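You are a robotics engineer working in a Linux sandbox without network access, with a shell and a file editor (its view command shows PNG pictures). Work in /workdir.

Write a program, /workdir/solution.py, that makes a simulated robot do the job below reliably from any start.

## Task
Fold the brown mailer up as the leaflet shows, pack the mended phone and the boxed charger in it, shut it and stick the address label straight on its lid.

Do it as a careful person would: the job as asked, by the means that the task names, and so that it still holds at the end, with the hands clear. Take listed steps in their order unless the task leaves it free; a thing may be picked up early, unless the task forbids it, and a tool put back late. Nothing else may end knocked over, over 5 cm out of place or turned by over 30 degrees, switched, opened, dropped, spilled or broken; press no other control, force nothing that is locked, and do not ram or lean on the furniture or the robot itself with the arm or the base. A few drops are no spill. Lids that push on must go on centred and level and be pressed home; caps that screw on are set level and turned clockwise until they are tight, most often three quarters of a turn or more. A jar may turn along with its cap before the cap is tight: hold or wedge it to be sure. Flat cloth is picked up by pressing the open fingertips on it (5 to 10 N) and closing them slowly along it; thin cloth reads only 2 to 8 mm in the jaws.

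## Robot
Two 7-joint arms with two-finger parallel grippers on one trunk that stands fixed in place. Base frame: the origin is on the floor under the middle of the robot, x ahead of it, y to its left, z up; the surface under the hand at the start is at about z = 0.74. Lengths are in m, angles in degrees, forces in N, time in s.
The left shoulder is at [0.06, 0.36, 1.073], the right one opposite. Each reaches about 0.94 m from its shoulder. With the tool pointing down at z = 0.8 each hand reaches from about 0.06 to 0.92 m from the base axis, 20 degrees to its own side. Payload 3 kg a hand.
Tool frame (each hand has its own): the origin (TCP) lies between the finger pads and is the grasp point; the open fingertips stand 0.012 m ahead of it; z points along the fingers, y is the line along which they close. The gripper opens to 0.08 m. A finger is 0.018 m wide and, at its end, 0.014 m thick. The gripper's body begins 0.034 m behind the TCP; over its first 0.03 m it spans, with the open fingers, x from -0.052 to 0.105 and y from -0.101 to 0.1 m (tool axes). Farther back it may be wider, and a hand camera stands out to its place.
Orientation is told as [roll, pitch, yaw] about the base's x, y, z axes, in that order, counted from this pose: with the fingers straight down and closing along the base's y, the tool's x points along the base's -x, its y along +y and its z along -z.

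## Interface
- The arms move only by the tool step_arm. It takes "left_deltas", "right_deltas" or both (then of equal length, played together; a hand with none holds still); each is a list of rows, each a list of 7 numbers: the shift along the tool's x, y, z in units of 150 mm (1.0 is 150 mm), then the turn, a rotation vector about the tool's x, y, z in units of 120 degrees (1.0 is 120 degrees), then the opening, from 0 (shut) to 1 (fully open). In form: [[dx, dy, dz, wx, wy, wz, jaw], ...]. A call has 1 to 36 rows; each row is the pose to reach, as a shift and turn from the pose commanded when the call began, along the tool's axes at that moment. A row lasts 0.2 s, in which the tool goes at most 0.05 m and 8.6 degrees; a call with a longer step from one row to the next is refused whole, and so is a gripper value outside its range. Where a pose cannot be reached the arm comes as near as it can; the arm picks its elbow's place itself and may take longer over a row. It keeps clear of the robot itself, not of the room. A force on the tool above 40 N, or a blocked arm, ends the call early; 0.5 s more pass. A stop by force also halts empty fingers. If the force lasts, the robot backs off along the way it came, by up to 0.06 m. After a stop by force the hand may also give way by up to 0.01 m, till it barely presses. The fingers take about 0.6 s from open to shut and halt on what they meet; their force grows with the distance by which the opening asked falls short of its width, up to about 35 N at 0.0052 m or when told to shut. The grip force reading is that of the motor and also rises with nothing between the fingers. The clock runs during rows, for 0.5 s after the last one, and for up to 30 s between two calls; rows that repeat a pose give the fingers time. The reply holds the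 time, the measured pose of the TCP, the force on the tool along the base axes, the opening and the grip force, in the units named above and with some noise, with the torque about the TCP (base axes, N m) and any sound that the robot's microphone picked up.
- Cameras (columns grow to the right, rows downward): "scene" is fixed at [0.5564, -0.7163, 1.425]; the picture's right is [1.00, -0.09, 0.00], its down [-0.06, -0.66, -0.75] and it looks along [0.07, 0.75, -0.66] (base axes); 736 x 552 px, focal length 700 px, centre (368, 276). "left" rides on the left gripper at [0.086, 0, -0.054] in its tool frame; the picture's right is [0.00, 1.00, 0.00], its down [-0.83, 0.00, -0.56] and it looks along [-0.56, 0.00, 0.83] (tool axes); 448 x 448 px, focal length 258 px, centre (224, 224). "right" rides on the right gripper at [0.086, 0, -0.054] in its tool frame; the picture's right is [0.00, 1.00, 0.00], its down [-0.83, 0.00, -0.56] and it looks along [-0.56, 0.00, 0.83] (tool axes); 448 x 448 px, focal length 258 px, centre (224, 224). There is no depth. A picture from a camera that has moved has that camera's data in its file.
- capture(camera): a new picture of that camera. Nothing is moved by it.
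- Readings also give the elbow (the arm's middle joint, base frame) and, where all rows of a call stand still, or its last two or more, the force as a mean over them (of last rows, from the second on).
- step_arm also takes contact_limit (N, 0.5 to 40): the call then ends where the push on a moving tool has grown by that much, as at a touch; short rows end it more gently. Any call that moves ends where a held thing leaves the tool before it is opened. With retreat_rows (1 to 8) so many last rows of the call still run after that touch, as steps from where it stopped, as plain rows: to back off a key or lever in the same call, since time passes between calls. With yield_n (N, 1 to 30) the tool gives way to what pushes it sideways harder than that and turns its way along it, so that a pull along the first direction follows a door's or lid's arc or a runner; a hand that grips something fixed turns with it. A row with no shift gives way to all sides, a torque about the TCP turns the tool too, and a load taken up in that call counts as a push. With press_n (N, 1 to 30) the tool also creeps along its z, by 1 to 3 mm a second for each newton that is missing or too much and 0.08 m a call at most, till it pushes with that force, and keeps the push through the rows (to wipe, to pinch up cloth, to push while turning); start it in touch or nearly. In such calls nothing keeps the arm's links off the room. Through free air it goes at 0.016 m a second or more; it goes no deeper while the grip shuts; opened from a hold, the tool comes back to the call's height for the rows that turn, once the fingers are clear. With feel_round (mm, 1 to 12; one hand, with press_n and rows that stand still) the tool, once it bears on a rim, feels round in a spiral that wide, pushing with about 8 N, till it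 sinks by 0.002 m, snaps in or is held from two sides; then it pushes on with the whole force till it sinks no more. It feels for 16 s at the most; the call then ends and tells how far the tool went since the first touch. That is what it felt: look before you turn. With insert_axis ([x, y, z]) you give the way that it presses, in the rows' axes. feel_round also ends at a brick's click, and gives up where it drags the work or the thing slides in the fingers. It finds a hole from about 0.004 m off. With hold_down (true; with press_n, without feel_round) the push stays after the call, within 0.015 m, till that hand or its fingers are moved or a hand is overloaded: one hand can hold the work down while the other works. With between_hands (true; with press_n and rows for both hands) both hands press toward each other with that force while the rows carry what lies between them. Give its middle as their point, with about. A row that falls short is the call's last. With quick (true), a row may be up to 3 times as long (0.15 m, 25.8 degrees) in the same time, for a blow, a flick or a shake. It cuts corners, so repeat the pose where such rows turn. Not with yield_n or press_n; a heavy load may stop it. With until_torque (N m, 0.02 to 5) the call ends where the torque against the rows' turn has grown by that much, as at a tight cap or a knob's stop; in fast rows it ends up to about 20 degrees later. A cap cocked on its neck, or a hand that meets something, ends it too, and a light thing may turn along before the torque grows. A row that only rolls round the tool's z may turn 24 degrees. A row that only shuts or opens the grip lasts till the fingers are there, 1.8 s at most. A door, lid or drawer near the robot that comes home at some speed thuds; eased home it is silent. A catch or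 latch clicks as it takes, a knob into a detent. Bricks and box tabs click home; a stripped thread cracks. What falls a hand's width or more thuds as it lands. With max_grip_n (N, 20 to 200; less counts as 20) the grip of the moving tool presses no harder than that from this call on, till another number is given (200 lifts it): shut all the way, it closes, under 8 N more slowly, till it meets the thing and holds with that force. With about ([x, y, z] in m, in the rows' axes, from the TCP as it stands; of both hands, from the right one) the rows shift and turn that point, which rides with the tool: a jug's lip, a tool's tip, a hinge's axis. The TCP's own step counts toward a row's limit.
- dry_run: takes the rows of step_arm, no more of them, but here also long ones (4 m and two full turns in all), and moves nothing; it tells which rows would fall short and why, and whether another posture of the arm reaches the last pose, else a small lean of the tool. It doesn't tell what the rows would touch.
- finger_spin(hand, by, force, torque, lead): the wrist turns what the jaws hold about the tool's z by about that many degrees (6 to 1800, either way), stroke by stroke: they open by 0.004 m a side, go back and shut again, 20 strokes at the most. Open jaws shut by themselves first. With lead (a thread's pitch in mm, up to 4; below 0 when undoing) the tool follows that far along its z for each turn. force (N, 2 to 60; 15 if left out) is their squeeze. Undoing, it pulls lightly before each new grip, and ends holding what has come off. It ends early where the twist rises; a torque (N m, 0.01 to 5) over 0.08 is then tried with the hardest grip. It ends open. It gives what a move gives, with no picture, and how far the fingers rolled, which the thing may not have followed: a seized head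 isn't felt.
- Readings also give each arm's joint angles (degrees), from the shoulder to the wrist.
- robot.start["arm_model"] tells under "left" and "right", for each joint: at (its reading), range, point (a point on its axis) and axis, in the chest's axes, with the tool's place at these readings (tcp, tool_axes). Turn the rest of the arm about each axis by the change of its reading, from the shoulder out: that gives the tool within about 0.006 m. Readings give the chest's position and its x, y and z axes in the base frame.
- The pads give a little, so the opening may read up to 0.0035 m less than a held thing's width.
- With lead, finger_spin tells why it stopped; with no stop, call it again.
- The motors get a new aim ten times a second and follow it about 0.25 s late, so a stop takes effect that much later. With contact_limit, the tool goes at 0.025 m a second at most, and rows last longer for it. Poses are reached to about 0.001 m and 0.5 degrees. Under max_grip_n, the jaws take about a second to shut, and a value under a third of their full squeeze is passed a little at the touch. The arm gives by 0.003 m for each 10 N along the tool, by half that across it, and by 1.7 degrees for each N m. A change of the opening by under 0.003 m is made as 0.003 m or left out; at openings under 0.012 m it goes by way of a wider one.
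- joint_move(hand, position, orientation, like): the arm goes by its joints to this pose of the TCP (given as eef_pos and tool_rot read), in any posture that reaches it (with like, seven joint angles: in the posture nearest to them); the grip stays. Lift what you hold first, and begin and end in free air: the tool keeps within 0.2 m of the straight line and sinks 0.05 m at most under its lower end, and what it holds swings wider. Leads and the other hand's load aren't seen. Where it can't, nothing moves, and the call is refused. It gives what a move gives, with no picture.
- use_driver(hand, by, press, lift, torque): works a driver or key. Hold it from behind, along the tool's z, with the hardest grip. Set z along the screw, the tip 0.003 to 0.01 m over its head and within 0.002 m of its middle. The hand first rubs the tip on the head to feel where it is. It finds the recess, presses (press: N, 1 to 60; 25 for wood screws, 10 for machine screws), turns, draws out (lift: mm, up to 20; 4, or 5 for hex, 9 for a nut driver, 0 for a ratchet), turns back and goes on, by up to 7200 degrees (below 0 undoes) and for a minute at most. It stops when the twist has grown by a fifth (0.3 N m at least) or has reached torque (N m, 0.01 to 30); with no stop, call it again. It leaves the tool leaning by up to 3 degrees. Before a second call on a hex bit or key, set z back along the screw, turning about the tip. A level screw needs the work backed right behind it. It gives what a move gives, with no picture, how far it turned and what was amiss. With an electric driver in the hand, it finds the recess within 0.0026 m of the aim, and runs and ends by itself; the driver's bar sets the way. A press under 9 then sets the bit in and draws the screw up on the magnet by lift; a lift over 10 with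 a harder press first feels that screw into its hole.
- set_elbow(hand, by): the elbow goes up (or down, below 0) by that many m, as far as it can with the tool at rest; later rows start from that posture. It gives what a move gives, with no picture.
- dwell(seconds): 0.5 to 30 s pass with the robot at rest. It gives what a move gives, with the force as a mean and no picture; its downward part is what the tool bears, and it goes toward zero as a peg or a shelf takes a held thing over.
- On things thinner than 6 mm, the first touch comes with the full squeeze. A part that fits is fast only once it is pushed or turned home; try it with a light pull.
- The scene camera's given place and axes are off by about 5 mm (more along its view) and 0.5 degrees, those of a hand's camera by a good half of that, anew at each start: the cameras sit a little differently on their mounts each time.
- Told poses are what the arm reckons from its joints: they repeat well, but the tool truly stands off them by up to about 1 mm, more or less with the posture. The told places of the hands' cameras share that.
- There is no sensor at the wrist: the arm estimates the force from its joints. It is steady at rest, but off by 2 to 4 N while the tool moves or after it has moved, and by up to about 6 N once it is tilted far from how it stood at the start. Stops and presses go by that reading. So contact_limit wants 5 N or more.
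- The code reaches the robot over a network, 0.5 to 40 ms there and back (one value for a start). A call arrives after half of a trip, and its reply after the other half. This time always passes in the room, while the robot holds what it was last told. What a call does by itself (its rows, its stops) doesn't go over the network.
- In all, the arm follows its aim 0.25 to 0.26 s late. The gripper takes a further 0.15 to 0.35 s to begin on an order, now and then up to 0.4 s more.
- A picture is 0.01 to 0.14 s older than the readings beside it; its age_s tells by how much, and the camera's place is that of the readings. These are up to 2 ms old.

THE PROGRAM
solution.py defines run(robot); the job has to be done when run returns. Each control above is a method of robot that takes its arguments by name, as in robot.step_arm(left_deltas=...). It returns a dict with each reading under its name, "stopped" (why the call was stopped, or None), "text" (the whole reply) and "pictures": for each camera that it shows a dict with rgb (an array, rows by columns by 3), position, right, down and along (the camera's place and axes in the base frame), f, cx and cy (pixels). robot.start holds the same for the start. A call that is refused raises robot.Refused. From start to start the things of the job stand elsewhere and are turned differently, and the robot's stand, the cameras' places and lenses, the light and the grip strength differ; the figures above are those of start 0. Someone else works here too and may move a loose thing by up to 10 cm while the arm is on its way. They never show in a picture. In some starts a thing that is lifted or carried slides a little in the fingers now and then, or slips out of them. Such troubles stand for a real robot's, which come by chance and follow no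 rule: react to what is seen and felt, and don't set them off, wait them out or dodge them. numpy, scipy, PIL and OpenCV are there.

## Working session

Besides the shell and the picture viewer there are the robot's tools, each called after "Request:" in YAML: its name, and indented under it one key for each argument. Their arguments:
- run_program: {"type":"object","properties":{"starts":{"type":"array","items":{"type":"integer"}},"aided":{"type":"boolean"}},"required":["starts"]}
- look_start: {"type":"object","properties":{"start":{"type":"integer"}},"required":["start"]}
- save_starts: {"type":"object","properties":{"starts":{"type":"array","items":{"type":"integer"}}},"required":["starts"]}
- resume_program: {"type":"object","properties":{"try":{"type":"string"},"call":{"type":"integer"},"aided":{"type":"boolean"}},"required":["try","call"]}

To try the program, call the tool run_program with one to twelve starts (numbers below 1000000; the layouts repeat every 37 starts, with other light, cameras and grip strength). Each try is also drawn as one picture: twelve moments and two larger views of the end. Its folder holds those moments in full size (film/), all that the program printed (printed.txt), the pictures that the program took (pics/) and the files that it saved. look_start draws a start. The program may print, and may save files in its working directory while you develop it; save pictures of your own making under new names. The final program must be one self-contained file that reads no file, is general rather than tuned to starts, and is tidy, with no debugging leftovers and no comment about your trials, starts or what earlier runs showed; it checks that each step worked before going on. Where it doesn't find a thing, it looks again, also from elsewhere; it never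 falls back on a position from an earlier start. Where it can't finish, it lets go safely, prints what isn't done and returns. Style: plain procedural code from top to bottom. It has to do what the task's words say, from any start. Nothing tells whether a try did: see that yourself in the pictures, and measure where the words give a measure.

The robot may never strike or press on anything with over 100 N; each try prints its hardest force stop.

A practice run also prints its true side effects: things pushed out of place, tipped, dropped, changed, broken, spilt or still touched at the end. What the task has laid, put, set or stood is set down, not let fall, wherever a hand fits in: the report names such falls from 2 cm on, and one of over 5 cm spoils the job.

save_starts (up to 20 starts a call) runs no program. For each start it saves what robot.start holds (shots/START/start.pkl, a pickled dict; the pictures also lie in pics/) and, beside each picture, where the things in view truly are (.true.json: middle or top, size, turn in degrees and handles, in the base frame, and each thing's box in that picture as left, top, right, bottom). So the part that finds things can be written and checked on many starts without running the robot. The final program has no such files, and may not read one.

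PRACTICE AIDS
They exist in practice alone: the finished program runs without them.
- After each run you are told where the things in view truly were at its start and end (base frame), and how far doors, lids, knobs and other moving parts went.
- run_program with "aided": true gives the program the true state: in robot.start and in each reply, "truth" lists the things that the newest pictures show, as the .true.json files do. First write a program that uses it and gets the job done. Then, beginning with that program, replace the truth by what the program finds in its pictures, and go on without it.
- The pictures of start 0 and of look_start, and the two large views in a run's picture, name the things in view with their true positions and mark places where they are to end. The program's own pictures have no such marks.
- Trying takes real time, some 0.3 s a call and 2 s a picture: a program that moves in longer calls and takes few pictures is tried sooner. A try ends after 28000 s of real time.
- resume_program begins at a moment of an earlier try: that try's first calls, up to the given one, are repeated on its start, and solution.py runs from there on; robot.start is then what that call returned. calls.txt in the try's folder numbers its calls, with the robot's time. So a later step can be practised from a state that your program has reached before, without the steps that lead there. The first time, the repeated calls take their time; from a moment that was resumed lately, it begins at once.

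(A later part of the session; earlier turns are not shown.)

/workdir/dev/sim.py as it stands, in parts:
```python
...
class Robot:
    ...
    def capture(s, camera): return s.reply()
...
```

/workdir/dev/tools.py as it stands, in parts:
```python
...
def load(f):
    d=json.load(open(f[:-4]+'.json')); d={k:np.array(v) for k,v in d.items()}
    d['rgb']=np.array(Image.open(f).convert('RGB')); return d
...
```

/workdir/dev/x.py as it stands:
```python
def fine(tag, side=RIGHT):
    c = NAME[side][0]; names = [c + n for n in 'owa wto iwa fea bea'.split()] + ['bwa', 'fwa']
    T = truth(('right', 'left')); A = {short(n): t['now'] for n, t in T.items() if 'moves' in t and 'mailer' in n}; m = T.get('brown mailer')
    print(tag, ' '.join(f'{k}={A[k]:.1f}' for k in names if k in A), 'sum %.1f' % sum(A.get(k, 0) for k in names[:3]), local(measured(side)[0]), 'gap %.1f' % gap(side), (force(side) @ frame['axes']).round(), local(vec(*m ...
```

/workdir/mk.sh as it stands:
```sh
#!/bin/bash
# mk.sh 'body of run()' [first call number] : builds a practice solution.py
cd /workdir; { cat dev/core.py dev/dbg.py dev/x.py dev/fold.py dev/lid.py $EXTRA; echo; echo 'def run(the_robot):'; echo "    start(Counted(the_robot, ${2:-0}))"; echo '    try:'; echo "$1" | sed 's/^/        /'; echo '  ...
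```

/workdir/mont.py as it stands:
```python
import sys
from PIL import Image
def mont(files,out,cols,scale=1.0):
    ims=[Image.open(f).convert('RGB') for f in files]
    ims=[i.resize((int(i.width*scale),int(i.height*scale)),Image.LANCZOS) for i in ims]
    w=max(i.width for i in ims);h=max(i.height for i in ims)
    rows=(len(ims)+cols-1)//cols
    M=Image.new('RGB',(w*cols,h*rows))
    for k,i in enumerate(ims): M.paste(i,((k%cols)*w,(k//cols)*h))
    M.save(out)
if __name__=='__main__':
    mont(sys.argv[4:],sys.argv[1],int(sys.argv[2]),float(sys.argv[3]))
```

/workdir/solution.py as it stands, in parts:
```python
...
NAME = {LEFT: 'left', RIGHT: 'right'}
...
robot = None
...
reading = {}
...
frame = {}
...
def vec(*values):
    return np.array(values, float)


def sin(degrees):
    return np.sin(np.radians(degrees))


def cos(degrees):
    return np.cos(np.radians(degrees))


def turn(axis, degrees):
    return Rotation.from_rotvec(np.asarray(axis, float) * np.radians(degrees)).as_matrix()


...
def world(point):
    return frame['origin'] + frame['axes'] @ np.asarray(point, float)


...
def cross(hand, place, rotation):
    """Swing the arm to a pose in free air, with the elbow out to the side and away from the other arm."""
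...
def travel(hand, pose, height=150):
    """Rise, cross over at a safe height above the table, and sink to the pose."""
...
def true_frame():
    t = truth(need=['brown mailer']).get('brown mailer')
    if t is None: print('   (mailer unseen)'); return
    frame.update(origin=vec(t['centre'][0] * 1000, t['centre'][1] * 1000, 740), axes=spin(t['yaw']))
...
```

View /workdir/view/m1.png

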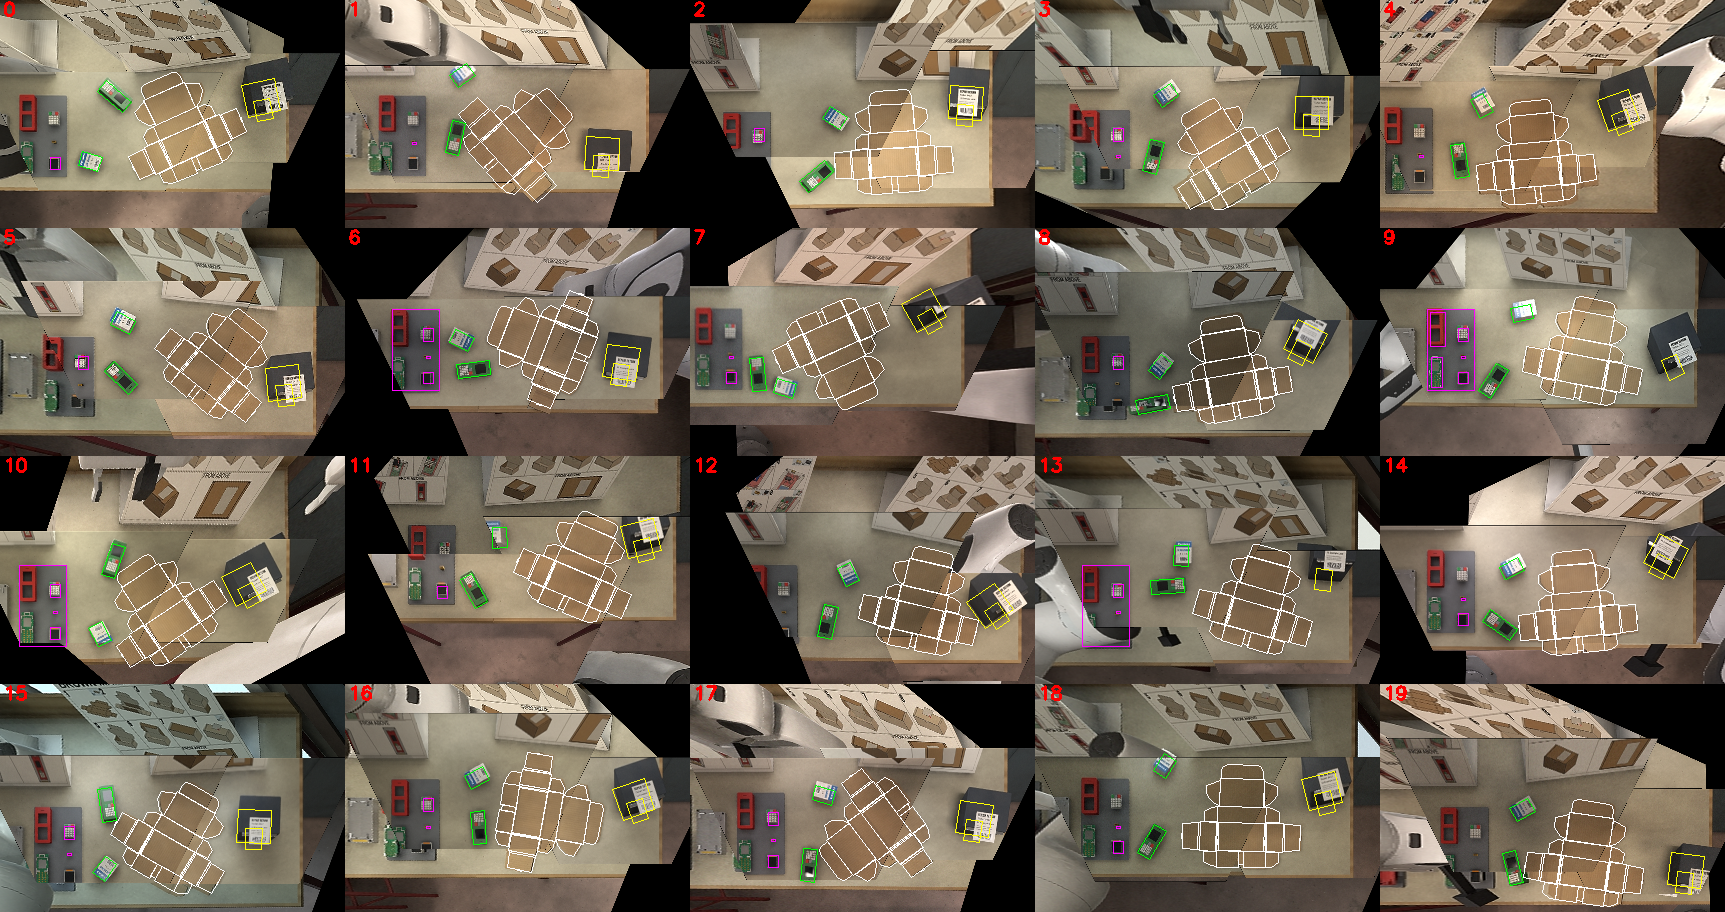

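View /workdir/view/m2.png

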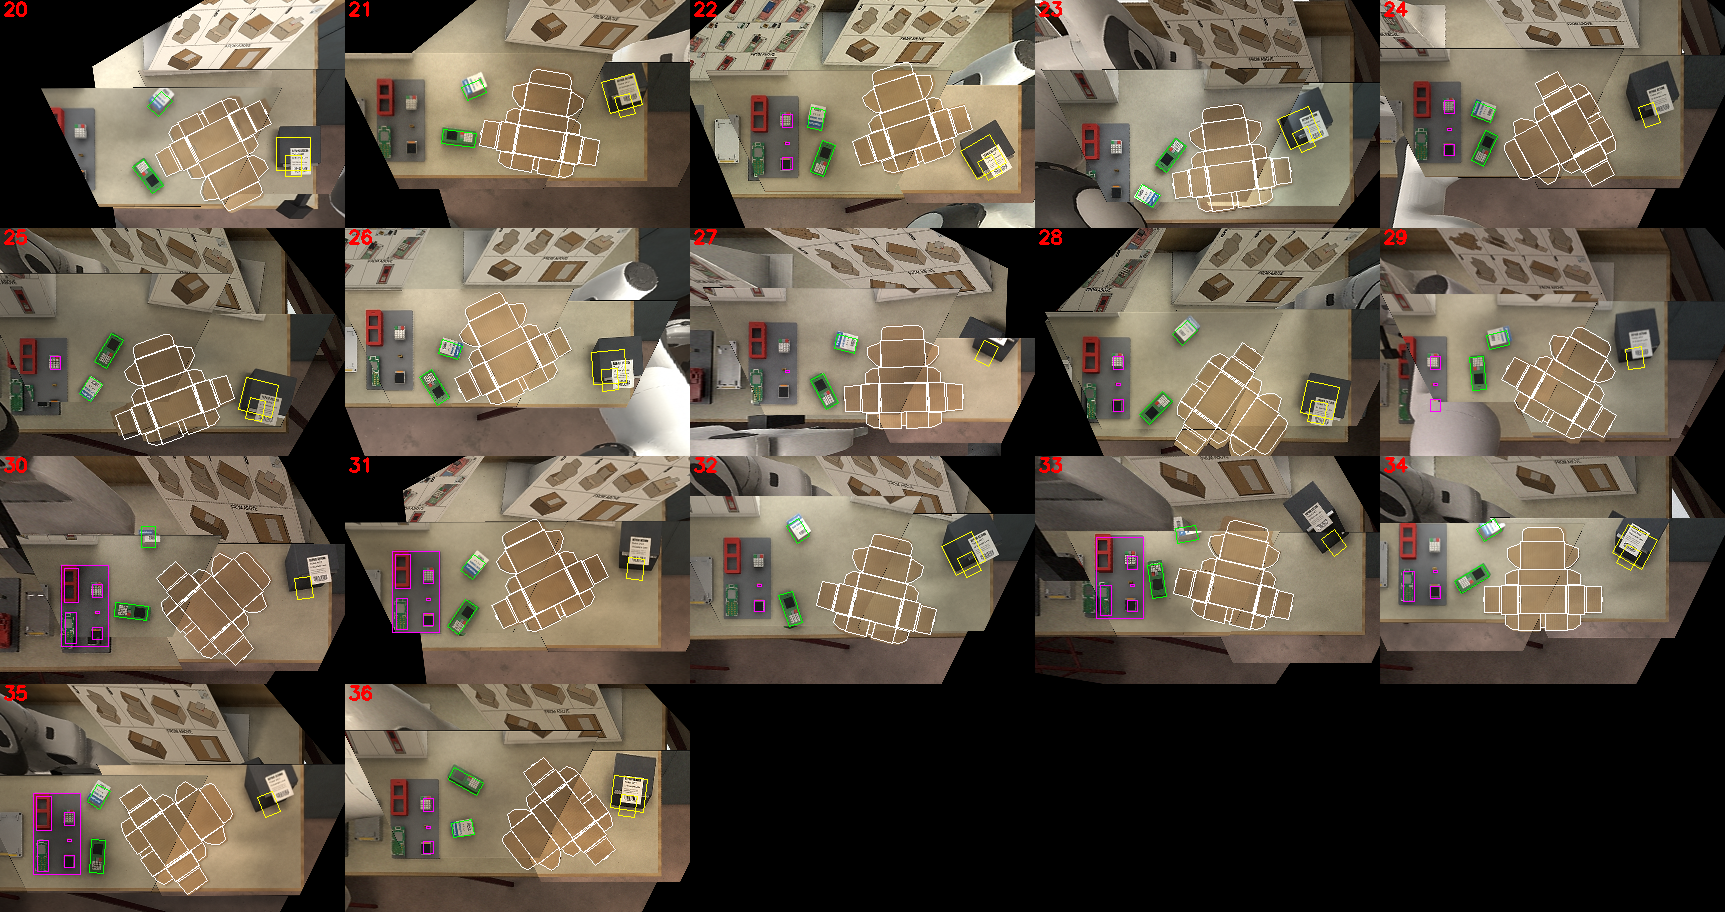

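```bash
cd /workdir; ls runs/047_start2/pics/*.png | wc -l; ls runs/047_start2/pics | head -8; ls runs/047_start2/; f=($(ls runs/047_start2/pics/*_right.png)); g=($(ls runs/047_start2/pics/*_left.png)); echo ${#f[@]} ${#g[@]}; python3 mont.py view/a.png 4 1 ${f[1]} ${f[10]} ${f[18]} ${f[30]} ${g[1]} ${g[10]} ${g[18]} ${g[30]}; tail -3 runs/047_start2/calls.txt; ls -l --time-style=full-iso runs/047_start2 runs/046_start2 | head -30
```

```text
101
298_right.json
298_right.png
299_right.json
299_right.png
305_right.json
305_right.png
306_left.json
306_left.png
calls.txt
film
film.png
pics
printed.txt
solution.py
55 46
477 541.1 s step_arm
478 541.1 s capture
479 541.1 s capture
runs/046_start2:
total 1016
-rw-r--r-- 1 agent agent   8445 1970-01-01 00:00:00.000000000 +0000 calls.txt
drwxr-xr-x 2 agent agent   4096 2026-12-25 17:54:19.737195095 +0000 film
-rw-r--r-- 1 agent agent 987773 1970-01-01 00:00:00.000000000 +0000 film.png
drwxr-xr-x 2 agent agent   4096 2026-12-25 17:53:53.651295115 +0000 pics
-rw-r--r-- 1 agent agent   4249 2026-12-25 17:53:53.657194142 +0000 printed.txt
-rw-r--r-- 1 agent agent  18653 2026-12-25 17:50:26.678560102 +0000 solution.py

runs/047_start2:
total 1280
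-rw-r--r-- 1 agent agent    9735 1970-01-01 00:00:00.000000000 +0000 calls.txt
drwxr-xr-x 2 agent agent    4096 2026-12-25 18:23:55.513259998 +0000 film
-rw-r--r-- 1 agent agent 1245371 1970-01-01 00:00:00.000000000 +0000 film.png
drwxr-xr-x 2 agent agent   12288 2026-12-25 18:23:28.702674684 +0000 pics
-rw-r--r-- 1 agent agent    5963 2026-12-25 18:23:28.709259018 +0000 printed.txt
-rw-r--r-- 1 agent agent   20603 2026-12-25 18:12:22.622349735 +0000 solution.py
```

View /workdir/view/a.png

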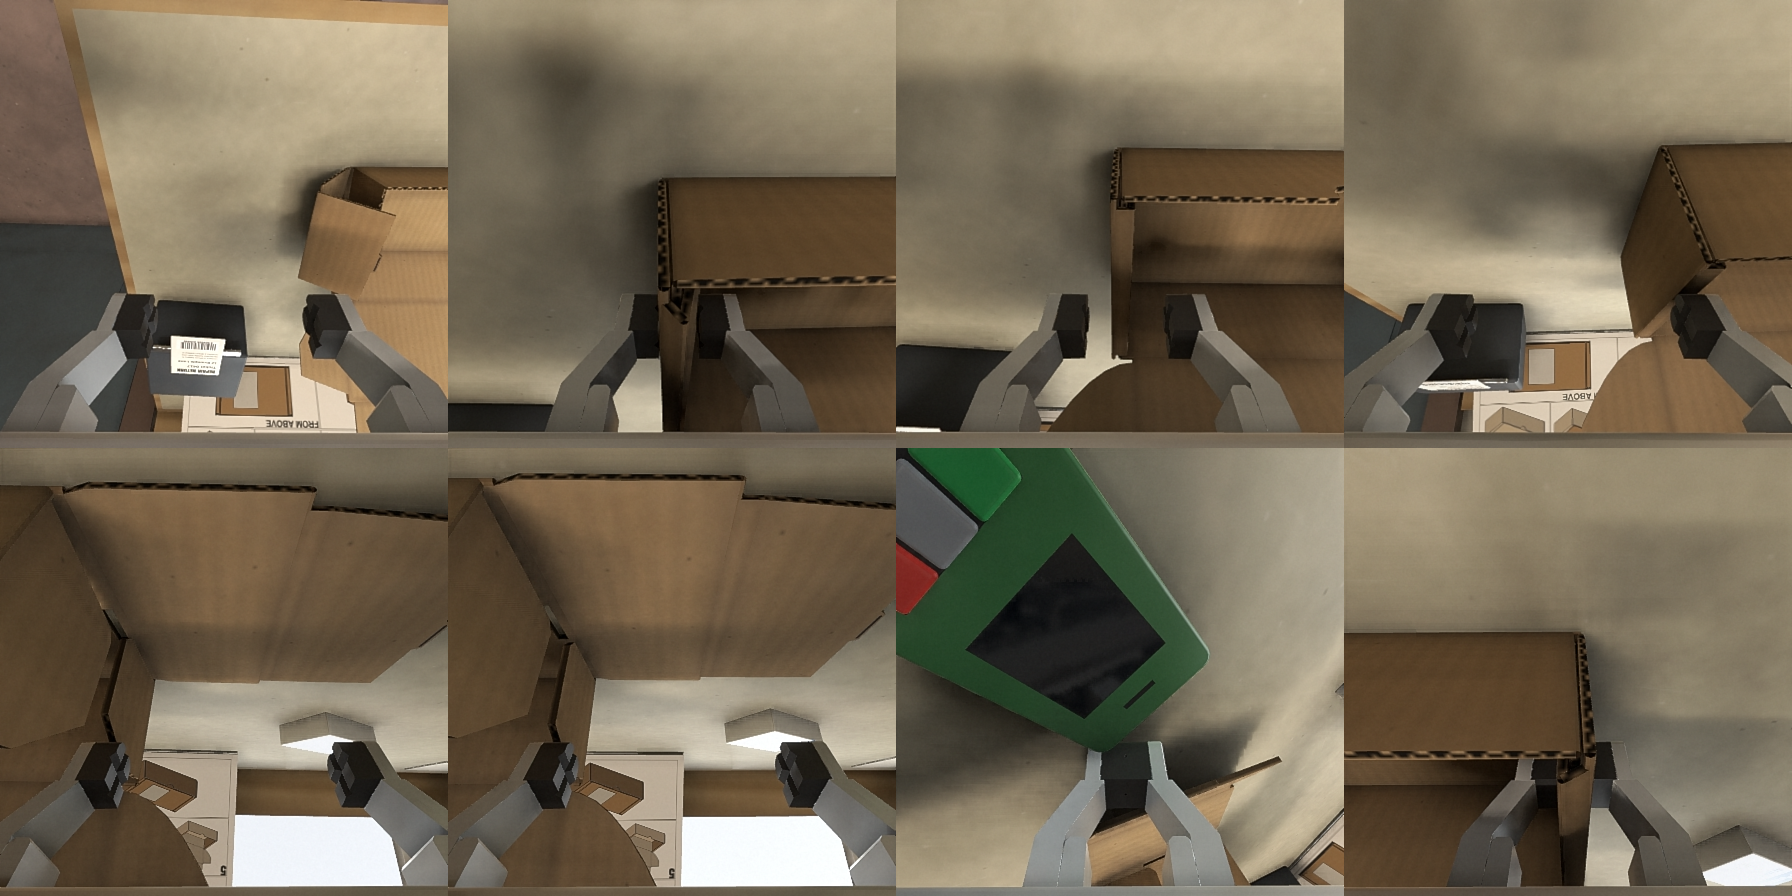

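```bash
cd /workdir
cat > dev/survey.py <<'E'


import pickle
SHOTS = []
def eye_pose(eye, target, bearing):
    """World pose that puts the camera at eye with the target in the middle of the picture's free part; bearing: of the camera from the hand."""
    along = (vec(*target) - eye) / np.linalg.norm(vec(*target) - eye)
    right = np.cross(-vec(cos(bearing), sin(bearing), 0), along)
    right /= np.linalg.norm(right)
    down = np.cross(along, right)
    rotation = np.column_stack([-down, right, along]) @ turn((0, 1, 0), 20)
    return eye - rotation @ vec(86, 0, -54), rotation, 80
def shot(hand, tag):
    r = robot.capture(camera=NAME[hand])
    SHOTS.append(dict(tag=tag, hand=hand, picture=r['pictures'][NAME[hand]], truth=r.get('truth'), reading={k: v for k, v in reading.items() if k not in ('pictures', 'truth', 'arm_model')}))
    pickle.dump(SHOTS, open('shots.pkl', 'wb'))
def survey():
    frame.update(origin=vec(0, 0, 740), axes=np.eye(3))
    for hand in NAME:
        travel(hand, eye_pose(vec(590, -340 * hand, 1170), (590, -300 * hand, 740), -90 * hand), 250)
    for hand in NAME: shot(hand, 'side')
    true_frame(); c = world((0, 45, 0)); 
    for hand in NAME:
        for offset, bearing in (((0, -60, 370), -90), ((-120, 0, 300), -170), ((90, -130, 280), -30)):
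            travel(hand, eye_pose(c + vec(*offset) * (1, hand, 1), c, bearing * hand), 200)
            shot(hand, 'blank')
        travel(hand, eye_pose(vec(590, -340 * hand, 1170), (590, -300 * hand, 740), -90 * hand), 250)
    print(reading['clock'])
E
EXTRA="dev/survey.py" ./mk.sh "survey()"; python3 - <<'E'
exec(open('/workdir/solution.py').read())
print(eye_pose(vec(590,-340,1170),(590,-300,740),-90)); print(eye_pose(vec(500,0,1040),(620,0,740),-170))
E
```

```text
(array([ 590. , -270.5, 1096. ]), array([[ 0. , -1. ,  0. ],
       [-1. , -0. , -0.3],
       [ 0.3, -0. , -1. ]]), 80)
(array([586.6,  11.6, 988.3]), array([[-1. , -0.2,  0. ],
       [-0.2,  1. , -0.1],
       [-0. , -0.1, -1. ]]), 80)
```

Request:
run_program:
  starts: [1,8,15,28]
  aided: true

```text
start 1: the program ran to its end; ended at 50 s after 39 calls; force stops 0; side effects: none; picture: runs/054_start1/film.png
truly, at the start (base frame, m): brown mailer middle [0.56, 0.035, 0.741], turned -138.0 degrees; mended phone middle [0.604, 0.222, 0.748], turned -102.0 degrees; brown mailer inside top [0.563, 0.032, 0.743], turned -138.0 degrees; boxed charger middle [0.828, 0.197, 0.749], turned 37.0 degrees; address label middle [0.502, -0.303, 0.815], turned -93.0 degrees; label feeder middle [0.547, -0.306, 0.777], turned -93.0 degrees; brown mailer right lid wing middle [0.591, -0.151, 0.741], turned to 0.0 degrees (shut 90.0, open 0.0); brown mailer tuck flap middle [0.716, -0.14, 0.741], turned to -0.0 degrees (shut 90.0, open 0.0); brown mailer left front ear middle [0.59, 0.167, 0.741], turned to -0.0 degrees (shut 90.0, open 0.0); brown mailer right back ear middle [0.53, -0.097, 0.741], turned to 0.0 degrees (shut 90.0, open 0.0); brown mailer lid middle [0.666,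 -0.084, 0.741], turned to -0.0 degrees (shut 90.0, open 0.0); earpiece middle [0.585, 0.37, 0.754], turned -90.0 degrees; brown mailer left outer wall middle [0.65, 0.115, 0.741], turned to -0.0 degrees (shut 90.0, open 0.0); brown mailer left wall top middle [0.674, 0.137, 0.741], turned to -0.0 degrees (shut 90.0, open 0.0); brown mailer front wall middle [0.507, 0.095, 0.741], turned to 0.0 degrees (shut 90.0, open 0.0); brown mailer left inner wall middle [0.698, 0.157, 0.741], turned to 0.0 degrees (shut 90.0, open 0.0)
truly, at the end (base frame, m): brown mailer middle [0.56, 0.035, 0.741], turned -138.0 degrees; mended phone middle [0.604, 0.222, 0.748], turned -102.0 degrees; brown mailer inside top [0.563, 0.032, 0.743], turned -138.0 degrees; boxed charger middle [0.828, 0.197, 0.749], turned 37.0 degrees; address label middle [0.502, -0.303, 0.815], turned -93.0 degrees; label feeder middle [0.547, -0.306, 0.777], turned -93.0 degrees; keypad middle [0.665, 0.37, 0.756], turned -90.0 degrees; display module middle [0.51, 0.37, 0.754], turned 90.0 degrees; brown mailer left front ear middle [0.59, 0.167, 0.741], turned to -0.0 degrees (shut 90.0, open 0.0); brown mailer right lid wing middle [0.591, -0.151, 0.741], turned to 0.0 degrees (shut 90.0, open 0.0); parts rest middle [0.61, 0.415, 0.746], turned -90.0 degrees; brown mailer left inner wall middle [0.698, 0.157, 0.741], turned to 0.0 degrees (shut 90.0, open 0.0); brown mailer left wall top middle [0.674, 0.137, 0.741], turned to -0.0 degrees (shut 90.0, open 0.0); brown mailer left outer wall middle [0.65, 0.115, 0.741], turned to -0.0 degrees (shut 90.0, open 0.0); brown mailer tuck flap middle [0.716, -0.14, 0.741], turned to -0.0 degrees (shut 90.0, open 0.0); main board middle [0.53, 0.465, 0.754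], turned -90.0 degrees
truly, parts that move: brown mailer right lid wing turns from 90 (shut) to 0 (open) degrees: 0 at the start, 0 to 0 on the way, 0 at the end; brown mailer tuck flap turns from 90 (shut) to 0 (open) degrees: -0 at the start, -0 to -0 on the way, -0 at the end; brown mailer left front ear turns from 90 (shut) to 0 (open) degrees: -0 at the start, -0 to -0 on the way, -0 at the end; brown mailer right back ear turns from 90 (shut) to 0 (open) degrees: 0 at the start, 0 to 0 on the way, 0 at the end; brown mailer lid turns from 90 (shut) to 0 (open) degrees: -0 at the start, -0 to -0 on the way, -0 at the end; brown mailer left outer wall turns from 90 (shut) to 0 (open) degrees: -0 at the start, -0 to -0 on the way, -0 at the end; brown mailer left wall top turns from 90 (shut) to 0 (open) degrees: -0 at the start, -0 to -0 on the way, -0 at the end; brown mailer front wall turns from 90 (shut) to 0 (open) degrees: 0 at the start, 0 to 0 on the way, 0 at the end
49.5

start 8: the program ran to its end; ended at 15 s after 14 calls; force stops 0; side effects: none; picture: runs/054_start8/film.png
truly, at the start (base frame, m): brown mailer middle [0.521, -0.092, 0.741], turned -80.0 degrees; mended phone middle [0.464, 0.195, 0.748], turned -169.0 degrees; brown mailer inside top [0.525, -0.092, 0.743], turned -80.0 degrees; boxed charger middle [0.599, 0.167, 0.749], turned 50.0 degrees; address label middle [0.651, -0.333, 0.815], turned -117.0 degrees; brown mailer right front ear middle [0.461, -0.214, 0.741], turned to -0.0 degrees (shut 90.0, open 0.0); brown mailer right outer wall middle [0.541, -0.211, 0.741], turned to -0.0 degrees (shut 90.0, open 0.0); brown mailer right wall top middle [0.546, -0.243, 0.741], turned to -0.0 degrees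 (shut 90.0, open 0.0); brown mailer right inner wall middle [0.552, -0.274, 0.741], turned to -0.0 degrees (shut 90.0, open 0.0); brown mailer front wall middle [0.442, -0.106, 0.741], turned to 0.0 degrees (shut 90.0, open 0.0); brown mailer right back ear middle [0.617, -0.188, 0.741], turned to 0.0 degrees (shut 90.0, open 0.0); brown mailer back wall middle [0.6, -0.079, 0.741], turned to -0.0 degrees (shut 90.0, open 0.0); brown mailer right lid wing middle [0.695, -0.165, 0.741], turned to 0.0 degrees (shut 90.0, open 0.0); label feeder middle [0.691, -0.354, 0.777], turned -117.0 degrees; brown mailer left front ear middle [0.424, 0.003, 0.741], turned to -0.0 degrees (shut 90.0, open 0.0); keypad middle [0.615, 0.32, 0.756], turned -90.0 degrees
truly, at the end (base frame, m): brown mailer middle [0.521, -0.092, 0.741], turned -80.0 degrees; mended phone middle [0.464, 0.195, 0.748], turned -169.0 degrees; brown mailer inside top [0.525, -0.092, 0.743], turned -80.0 degrees; boxed charger middle [0.599, 0.167, 0.749], turned 50.0 degrees; address label middle [0.651, -0.333, 0.815], turned -117.0 degrees; brown mailer back wall middle [0.6, -0.079, 0.741], turned to -0.0 degrees (shut 90.0, open 0.0); brown mailer right back ear middle [0.617, -0.188, 0.741], turned to 0.0 degrees (shut 90.0, open 0.0); brown mailer lid middle [0.678, -0.066, 0.741], turned to -0.0 degrees (shut 90.0, open 0.0); brown mailer left back ear middle [0.58, 0.029, 0.741], turned to 0.0 degrees (shut 90.0, open 0.0); brown mailer right outer wall middle [0.541, -0.211, 0.741], turned to -0.0 degrees (shut 90.0, open 0.0); brown mailer front wall middle [0.442, -0.106, 0.741], turned to 0.0 degrees (shut 90.0, open 0.0); brown mailer left outer wall middle [0.501, 0.026, 0.741], turned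 to -0.0 degrees (shut 90.0, open 0.0); brown mailer right lid wing middle [0.695, -0.165, 0.741], turned to 0.0 degrees (shut 90.0, open 0.0); brown mailer left lid wing middle [0.661, 0.034, 0.741], turned to 0.0 degrees (shut 90.0, open 0.0); brown mailer right wall top middle [0.546, -0.243, 0.741], turned to -0.0 degrees (shut 90.0, open 0.0); brown mailer left wall top middle [0.495, 0.058, 0.741], turned to -0.0 degrees (shut 90.0, open 0.0)
truly, parts that move: brown mailer right front ear turns from 90 (shut) to 0 (open) degrees: -0 at the start, -0 to -0 on the way, -0 at the end; brown mailer right outer wall turns from 90 (shut) to 0 (open) degrees: -0 at the start, -0 to -0 on the way, -0 at the end; brown mailer right wall top turns from 90 (shut) to 0 (open) degrees: -0 at the start, -0 to -0 on the way, -0 at the end; brown mailer right inner wall turns from 90 (shut) to 0 (open) degrees: -0 at the start, -0 to -0 on the way, -0 at the end; brown mailer front wall turns from 90 (shut) to 0 (open) degrees: 0 at the start, 0 to 0 on the way, 0 at the end; brown mailer right back ear turns from 90 (shut) to 0 (open) degrees: 0 at the start, 0 to 0 on the way, 0 at the end; brown mailer back wall turns from 90 (shut) to 0 (open) degrees: -0 at the start, -0 to -0 on the way, -0 at the end; brown mailer right lid wing turns from 90 (shut) to 0 (open) degrees: 0 at the start, 0 to 0 on the way, 0 at the end
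   REFUSED it found no way there; nothing moved
   STOP the left arm fell short [  3.   46.2 303.6] of [ 14.2  42.5 300.9] [0.2, 48.6, 67.2, 77.6, -49.0, 91.7, -24.0]left hand out of reach, approached as far as the arm can: row 10 (row 10: the arm would meet the other arm; short by 0.012 m and 0.0 degrees) left joints allow a turn about the tool's z of: [190.0, -90.0]
stopped:  | d=(0,0,1) dyaw=0 tilt=0 |  sw 45 39  
TROUBLE the left arm fell short [  3.   46.2 303.6] of [ 14.2  42.5

start 15: the program ran to its end; ended at 49 s after 39 calls; force stops 0; side effects: none; picture: runs/054_start15/film.png
truly, at the start (base frame, m): brown mailer middle [0.491, 0.018, 0.741], turned -120.0 degrees; mended phone middle [0.665, 0.235, 0.748], turned -82.0 degrees; brown mailer inside top [0.495, 0.016, 0.743], turned -120.0 degrees; boxed charger middle [0.435, 0.243, 0.749], turned 53.0 degrees; address label middle [0.542, -0.293, 0.815], turned -92.0 degrees; label feeder middle [0.587, -0.295, 0.777], turned -92.0 degrees; brown mailer right lid wing middle [0.579, -0.15, 0.741], turned to 0.0 degrees (shut 90.0, open 0.0); earpiece middle [0.485, 0.37, 0.754], turned -90.0 degrees; brown mailer right back ear middle [0.504, -0.117, 0.741], turned to 0.0 degrees (shut 90.0, open 0.0); keypad middle [0.565, 0.37, 0.756], turned -90.0 degrees; brown mailer left inner wall middle [0.584, 0.177, 0.741], turned to -0.0 degrees (shut 90.0, open 0.0); brown mailer left front ear middle [0.478, 0.153, 0.741], turned to -0.0 degrees (shut 90.0, open 0.0); brown mailer left wall top middle [0.568, 0.149, 0.741], turned to -0.0 degrees (shut 90.0, open 0.0); brown mailer right inner wall middle [0.399, -0.141, 0.741], turned to -0.0 degrees (shut 90.0, open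 0.0); brown mailer left outer wall middle [0.552, 0.121, 0.741], turned to -0.0 degrees (shut 90.0, open 0.0); brown mailer right wall top middle [0.415, -0.114, 0.741], turned to -0.0 degrees (shut 90.0, open 0.0)
truly, at the end (base frame, m): brown mailer middle [0.491, 0.018, 0.741], turned -120.0 degrees; mended phone middle [0.665, 0.235, 0.748], turned -82.0 degrees; brown mailer inside top [0.495, 0.016, 0.743], turned -120.0 degrees; boxed charger middle [0.435, 0.243, 0.749], turned 53.0 degrees; address label middle [0.542, -0.293, 0.815], turned -92.0 degrees; label feeder middle [0.587, -0.295, 0.777], turned -92.0 degrees; brown mailer left inner wall middle [0.584, 0.177, 0.741], turned to -0.0 degrees (shut 90.0, open 0.0); brown mailer right lid wing middle [0.579, -0.15, 0.741], turned to 0.0 degrees (shut 90.0, open 0.0); brown mailer left wall top middle [0.568, 0.149, 0.741], turned to -0.0 degrees (shut 90.0, open 0.0); brown mailer left outer wall middle [0.552, 0.121, 0.741], turned to -0.0 degrees (shut 90.0, open 0.0); brown mailer left front ear middle [0.478, 0.153, 0.741], turned to -0.0 degrees (shut 90.0, open 0.0); parts rest middle [0.51, 0.415, 0.746], turned -90.0 degrees; front shell middle [0.585, 0.462, 0.75], turned -90.0 degrees; brown mailer right back ear middle [0.504, -0.117, 0.741], turned to 0.0 degrees (shut 90.0, open 0.0); display module middle [0.41, 0.37, 0.754], turned 90.0 degrees; brown mailer left back ear middle [0.615, 0.073, 0.741], turned to 0.0 degrees (shut 90.0, open 0.0)
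truly, parts that move: brown mailer right lid wing turns from 90 (shut) to 0 (open) degrees: 0 at the start, 0 to 0 on the way, 0 at the end; brown mailer right back ear turns from 90 (shut) to 0 (open) degrees: 0 at the start, 0 to 0 on the way, 0 at the end; brown mailer left inner wall turns from 90 (shut) to 0 (open) degrees: -0 at the start, -0 to -0 on the way, -0 at the end; brown mailer left front ear turns from 90 (shut) to 0 (open) degrees: -0 at the start, -0 to -0 on the way, -0 at the end; brown mailer left wall top turns from 90 (shut) to 0 (open) degrees: -0 at the start, -0 to -0 on the way, -0 at the end; brown mailer right inner wall turns from 90 (shut) to 0 (open) degrees: -0 at the start, -0 to -0 on the way, -0 at the end; brown mailer left outer wall turns from 90 (shut) to 0 (open) degrees: -0 at the start, -0 to -0 on the way, -0 at the end; brown mailer right wall top turns from 90 (shut) to 0 (open) degrees: -0 at the start, -0 to -0 on the way, -0 at the end
49.0

start 28: the program ran to its end; ended at 15 s after 14 calls; force stops 0; side effects: none; picture: runs/054_start28/film.png
truly, at the start (base frame, m): brown mailer middle [0.487, -0.043, 0.741], turned 145.0 degrees; mended phone middle [0.451, 0.185, 0.748], turned 45.0 degrees; brown mailer inside top [0.484, -0.046, 0.743], turned 145.0 degrees; boxed charger middle [0.723, 0.081, 0.749], turned -137.0 degrees; address label middle [0.436, -0.397, 0.815], turned -102.0 degrees; label feeder middle [0.48, -0.406, 0.777], turned -102.0 degrees; brown mailer left lid wing middle [0.476, -0.231, 0.741], turned to 0.0 degrees (shut 90.0, open 0.0); brown mailer right front ear middle [0.443, 0.085, 0.741], turned to -0.0 degrees (shut 90.0, open 0.0); brown mailer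 front wall middle [0.533, 0.023, 0.741], turned to 0.0 degrees (shut 90.0, open 0.0); earpiece middle [0.535, 0.32, 0.754], turned -90.0 degrees; brown mailer left back ear middle [0.531, -0.171, 0.741], turned to 0.0 degrees (shut 90.0, open 0.0); display module middle [0.46, 0.32, 0.754], turned 90.0 degrees; brown mailer right outer wall middle [0.389, 0.027, 0.741], turned to -0.0 degrees (shut 90.0, open 0.0); keypad middle [0.615, 0.32, 0.756], turned -90.0 degrees; brown mailer tuck flap middle [0.351, -0.234, 0.741], turned to -0.0 degrees (shut 90.0, open 0.0); brown mailer right wall top middle [0.362, 0.045, 0.741], turned to -0.0 degrees (shut 90.0, open 0.0)
truly, at the end (base frame, m): brown mailer middle [0.487, -0.043, 0.741], turned 145.0 degrees; mended phone middle [0.451, 0.185, 0.748], turned 45.0 degrees; brown mailer inside top [0.484, -0.046, 0.743], turned 145.0 degrees; boxed charger middle [0.723, 0.081, 0.749], turned -137.0 degrees; address label middle [0.436, -0.397, 0.815], turned -102.0 degrees; brown mailer back wall middle [0.44, -0.109, 0.741], turned to -0.0 degrees (shut 90.0, open 0.0); brown mailer left back ear middle [0.531, -0.171, 0.741], turned to 0.0 degrees (shut 90.0, open 0.0); brown mailer front wall middle [0.533, 0.023, 0.741], turned to 0.0 degrees (shut 90.0, open 0.0); brown mailer right back ear middle [0.351, -0.044, 0.741], turned to 0.0 degrees (shut 90.0, open 0.0); brown mailer lid middle [0.395, -0.173, 0.741], turned to -0.0 degrees (shut 90.0, open 0.0); brown mailer left outer wall middle [0.585, -0.112, 0.741], turned to -0.0 degrees (shut 90.0, open 0.0); brown mailer right outer wall middle [0.389, 0.027, 0.741], turned to -0.0 degrees (shut 90.0, open 0.0); brown mailer left wall top middle [0.611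, -0.131, 0.741], turned to -0.0 degrees (shut 90.0, open 0.0); brown mailer left lid wing middle [0.476, -0.231, 0.741], turned to 0.0 degrees (shut 90.0, open 0.0); brown mailer left front ear middle [0.622, -0.042, 0.741], turned to -0.0 degrees (shut 90.0, open 0.0); brown mailer right lid wing middle [0.312, -0.115, 0.741], turned to 0.0 degrees (shut 90.0, open 0.0)
truly, parts that move: brown mailer left lid wing turns from 90 (shut) to 0 (open) degrees: 0 at the start, 0 to 0 on the way, 0 at the end; brown mailer right front ear turns from 90 (shut) to 0 (open) degrees: -0 at the start, -0 to -0 on the way, -0 at the end; brown mailer front wall turns from 90 (shut) to 0 (open) degrees: 0 at the start, 0 to 0 on the way, 0 at the end; brown mailer left back ear turns from 90 (shut) to 0 (open) degrees: 0 at the start, 0 to 0 on the way, 0 at the end; brown mailer right outer wall turns from 90 (shut) to 0 (open) degrees: -0 at the start, -0 to -0 on the way, -0 at the end; brown mailer tuck flap turns from 90 (shut) to 0 (open) degrees: -0 at the start, -0 to -0 on the way, -0 at the end; brown mailer right wall top turns from 90 (shut) to 0 (open) degrees: -0 at the start, -0 to -0 on the way, -0 at the end; brown mailer lid turns from 90 (shut) to 0 (open) degrees: -0 at the start, -0 to -0 on the way, -0 at the end
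   REFUSED it found no way there; nothing moved
   STOP the left arm fell short [ -3.6  37.9 304.9] of [ -8.2  56.8 300.9] [-11.0, 37.5, 75.0, 99.3, -40.9, 84.1, -16.7]left hand out of reach, approached as far as the arm can: row 10 (row 10: the arm would meet the other arm; short by 0.021 m and 0.0 degrees) left joints allow a turn about the tool's z of: [130.0, -150.0]
stopped:  | d=(0,0,1) dyaw=0 tilt=0 |  sw 38 39  
TROUBLE the left arm fell short [ -3.6  37.9 304.9] of [ -8.2  56.8
```

```bash
cd /workdir; ls runs | tail -4
```

```text
054_start1
054_start15
054_start28
054_start8
```

```bash
cd /workdir; python3 - <<'E'
import pickle,numpy as np,cv2
rows=[]
for s in (1,15):
    S=pickle.load(open(f'runs/054_start{s}/shots.pkl','rb'))
    rows.append(np.hstack([S[i]['picture']['rgb'] for i in (0,1,2,7)]))
print({k:v for k,v in S[0]['picture'].items() if k!='rgb'}); print(S[0]['reading']['left_eef_pos'],S[0]['reading']['left_tool_rot'])
print([t for t in S[0]['truth'] if 'rest' in t['name']])
rows.append(np.hstack([pickle.load(open(f'runs/054_start{s}/shots.pkl','rb'))[i]['picture']['rgb'] for s in (8,28) for i in (0,1)]))
cv2.imwrite('view/a.png',np.vstack(rows)[...,::-1])
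E
```

```text
{'position': array([0.5897, 0.3399, 1.171 ]), 'right': array([ 1.    ,  0.0042, -0.0067]), 'down': array([ 0.0062, -0.9417,  0.3363]), 'along': array([-0.0049, -0.3363, -0.9417]), 'f': 258.3, 'cx': 224.0, 'cy': 224.0, 'age_s': 0.025}
[0.59, 0.2701, 1.0959] [-0.5, 14.5, -89.8]
[{'name': 'parts rest', 'centre': [0.51, 0.415, 0.746], 'size': [0.17, 0.29, 0.012], 'yaw': -90.0, 'tilt': 0, 'foot_top_z': [0.74, 0.752]}]
```

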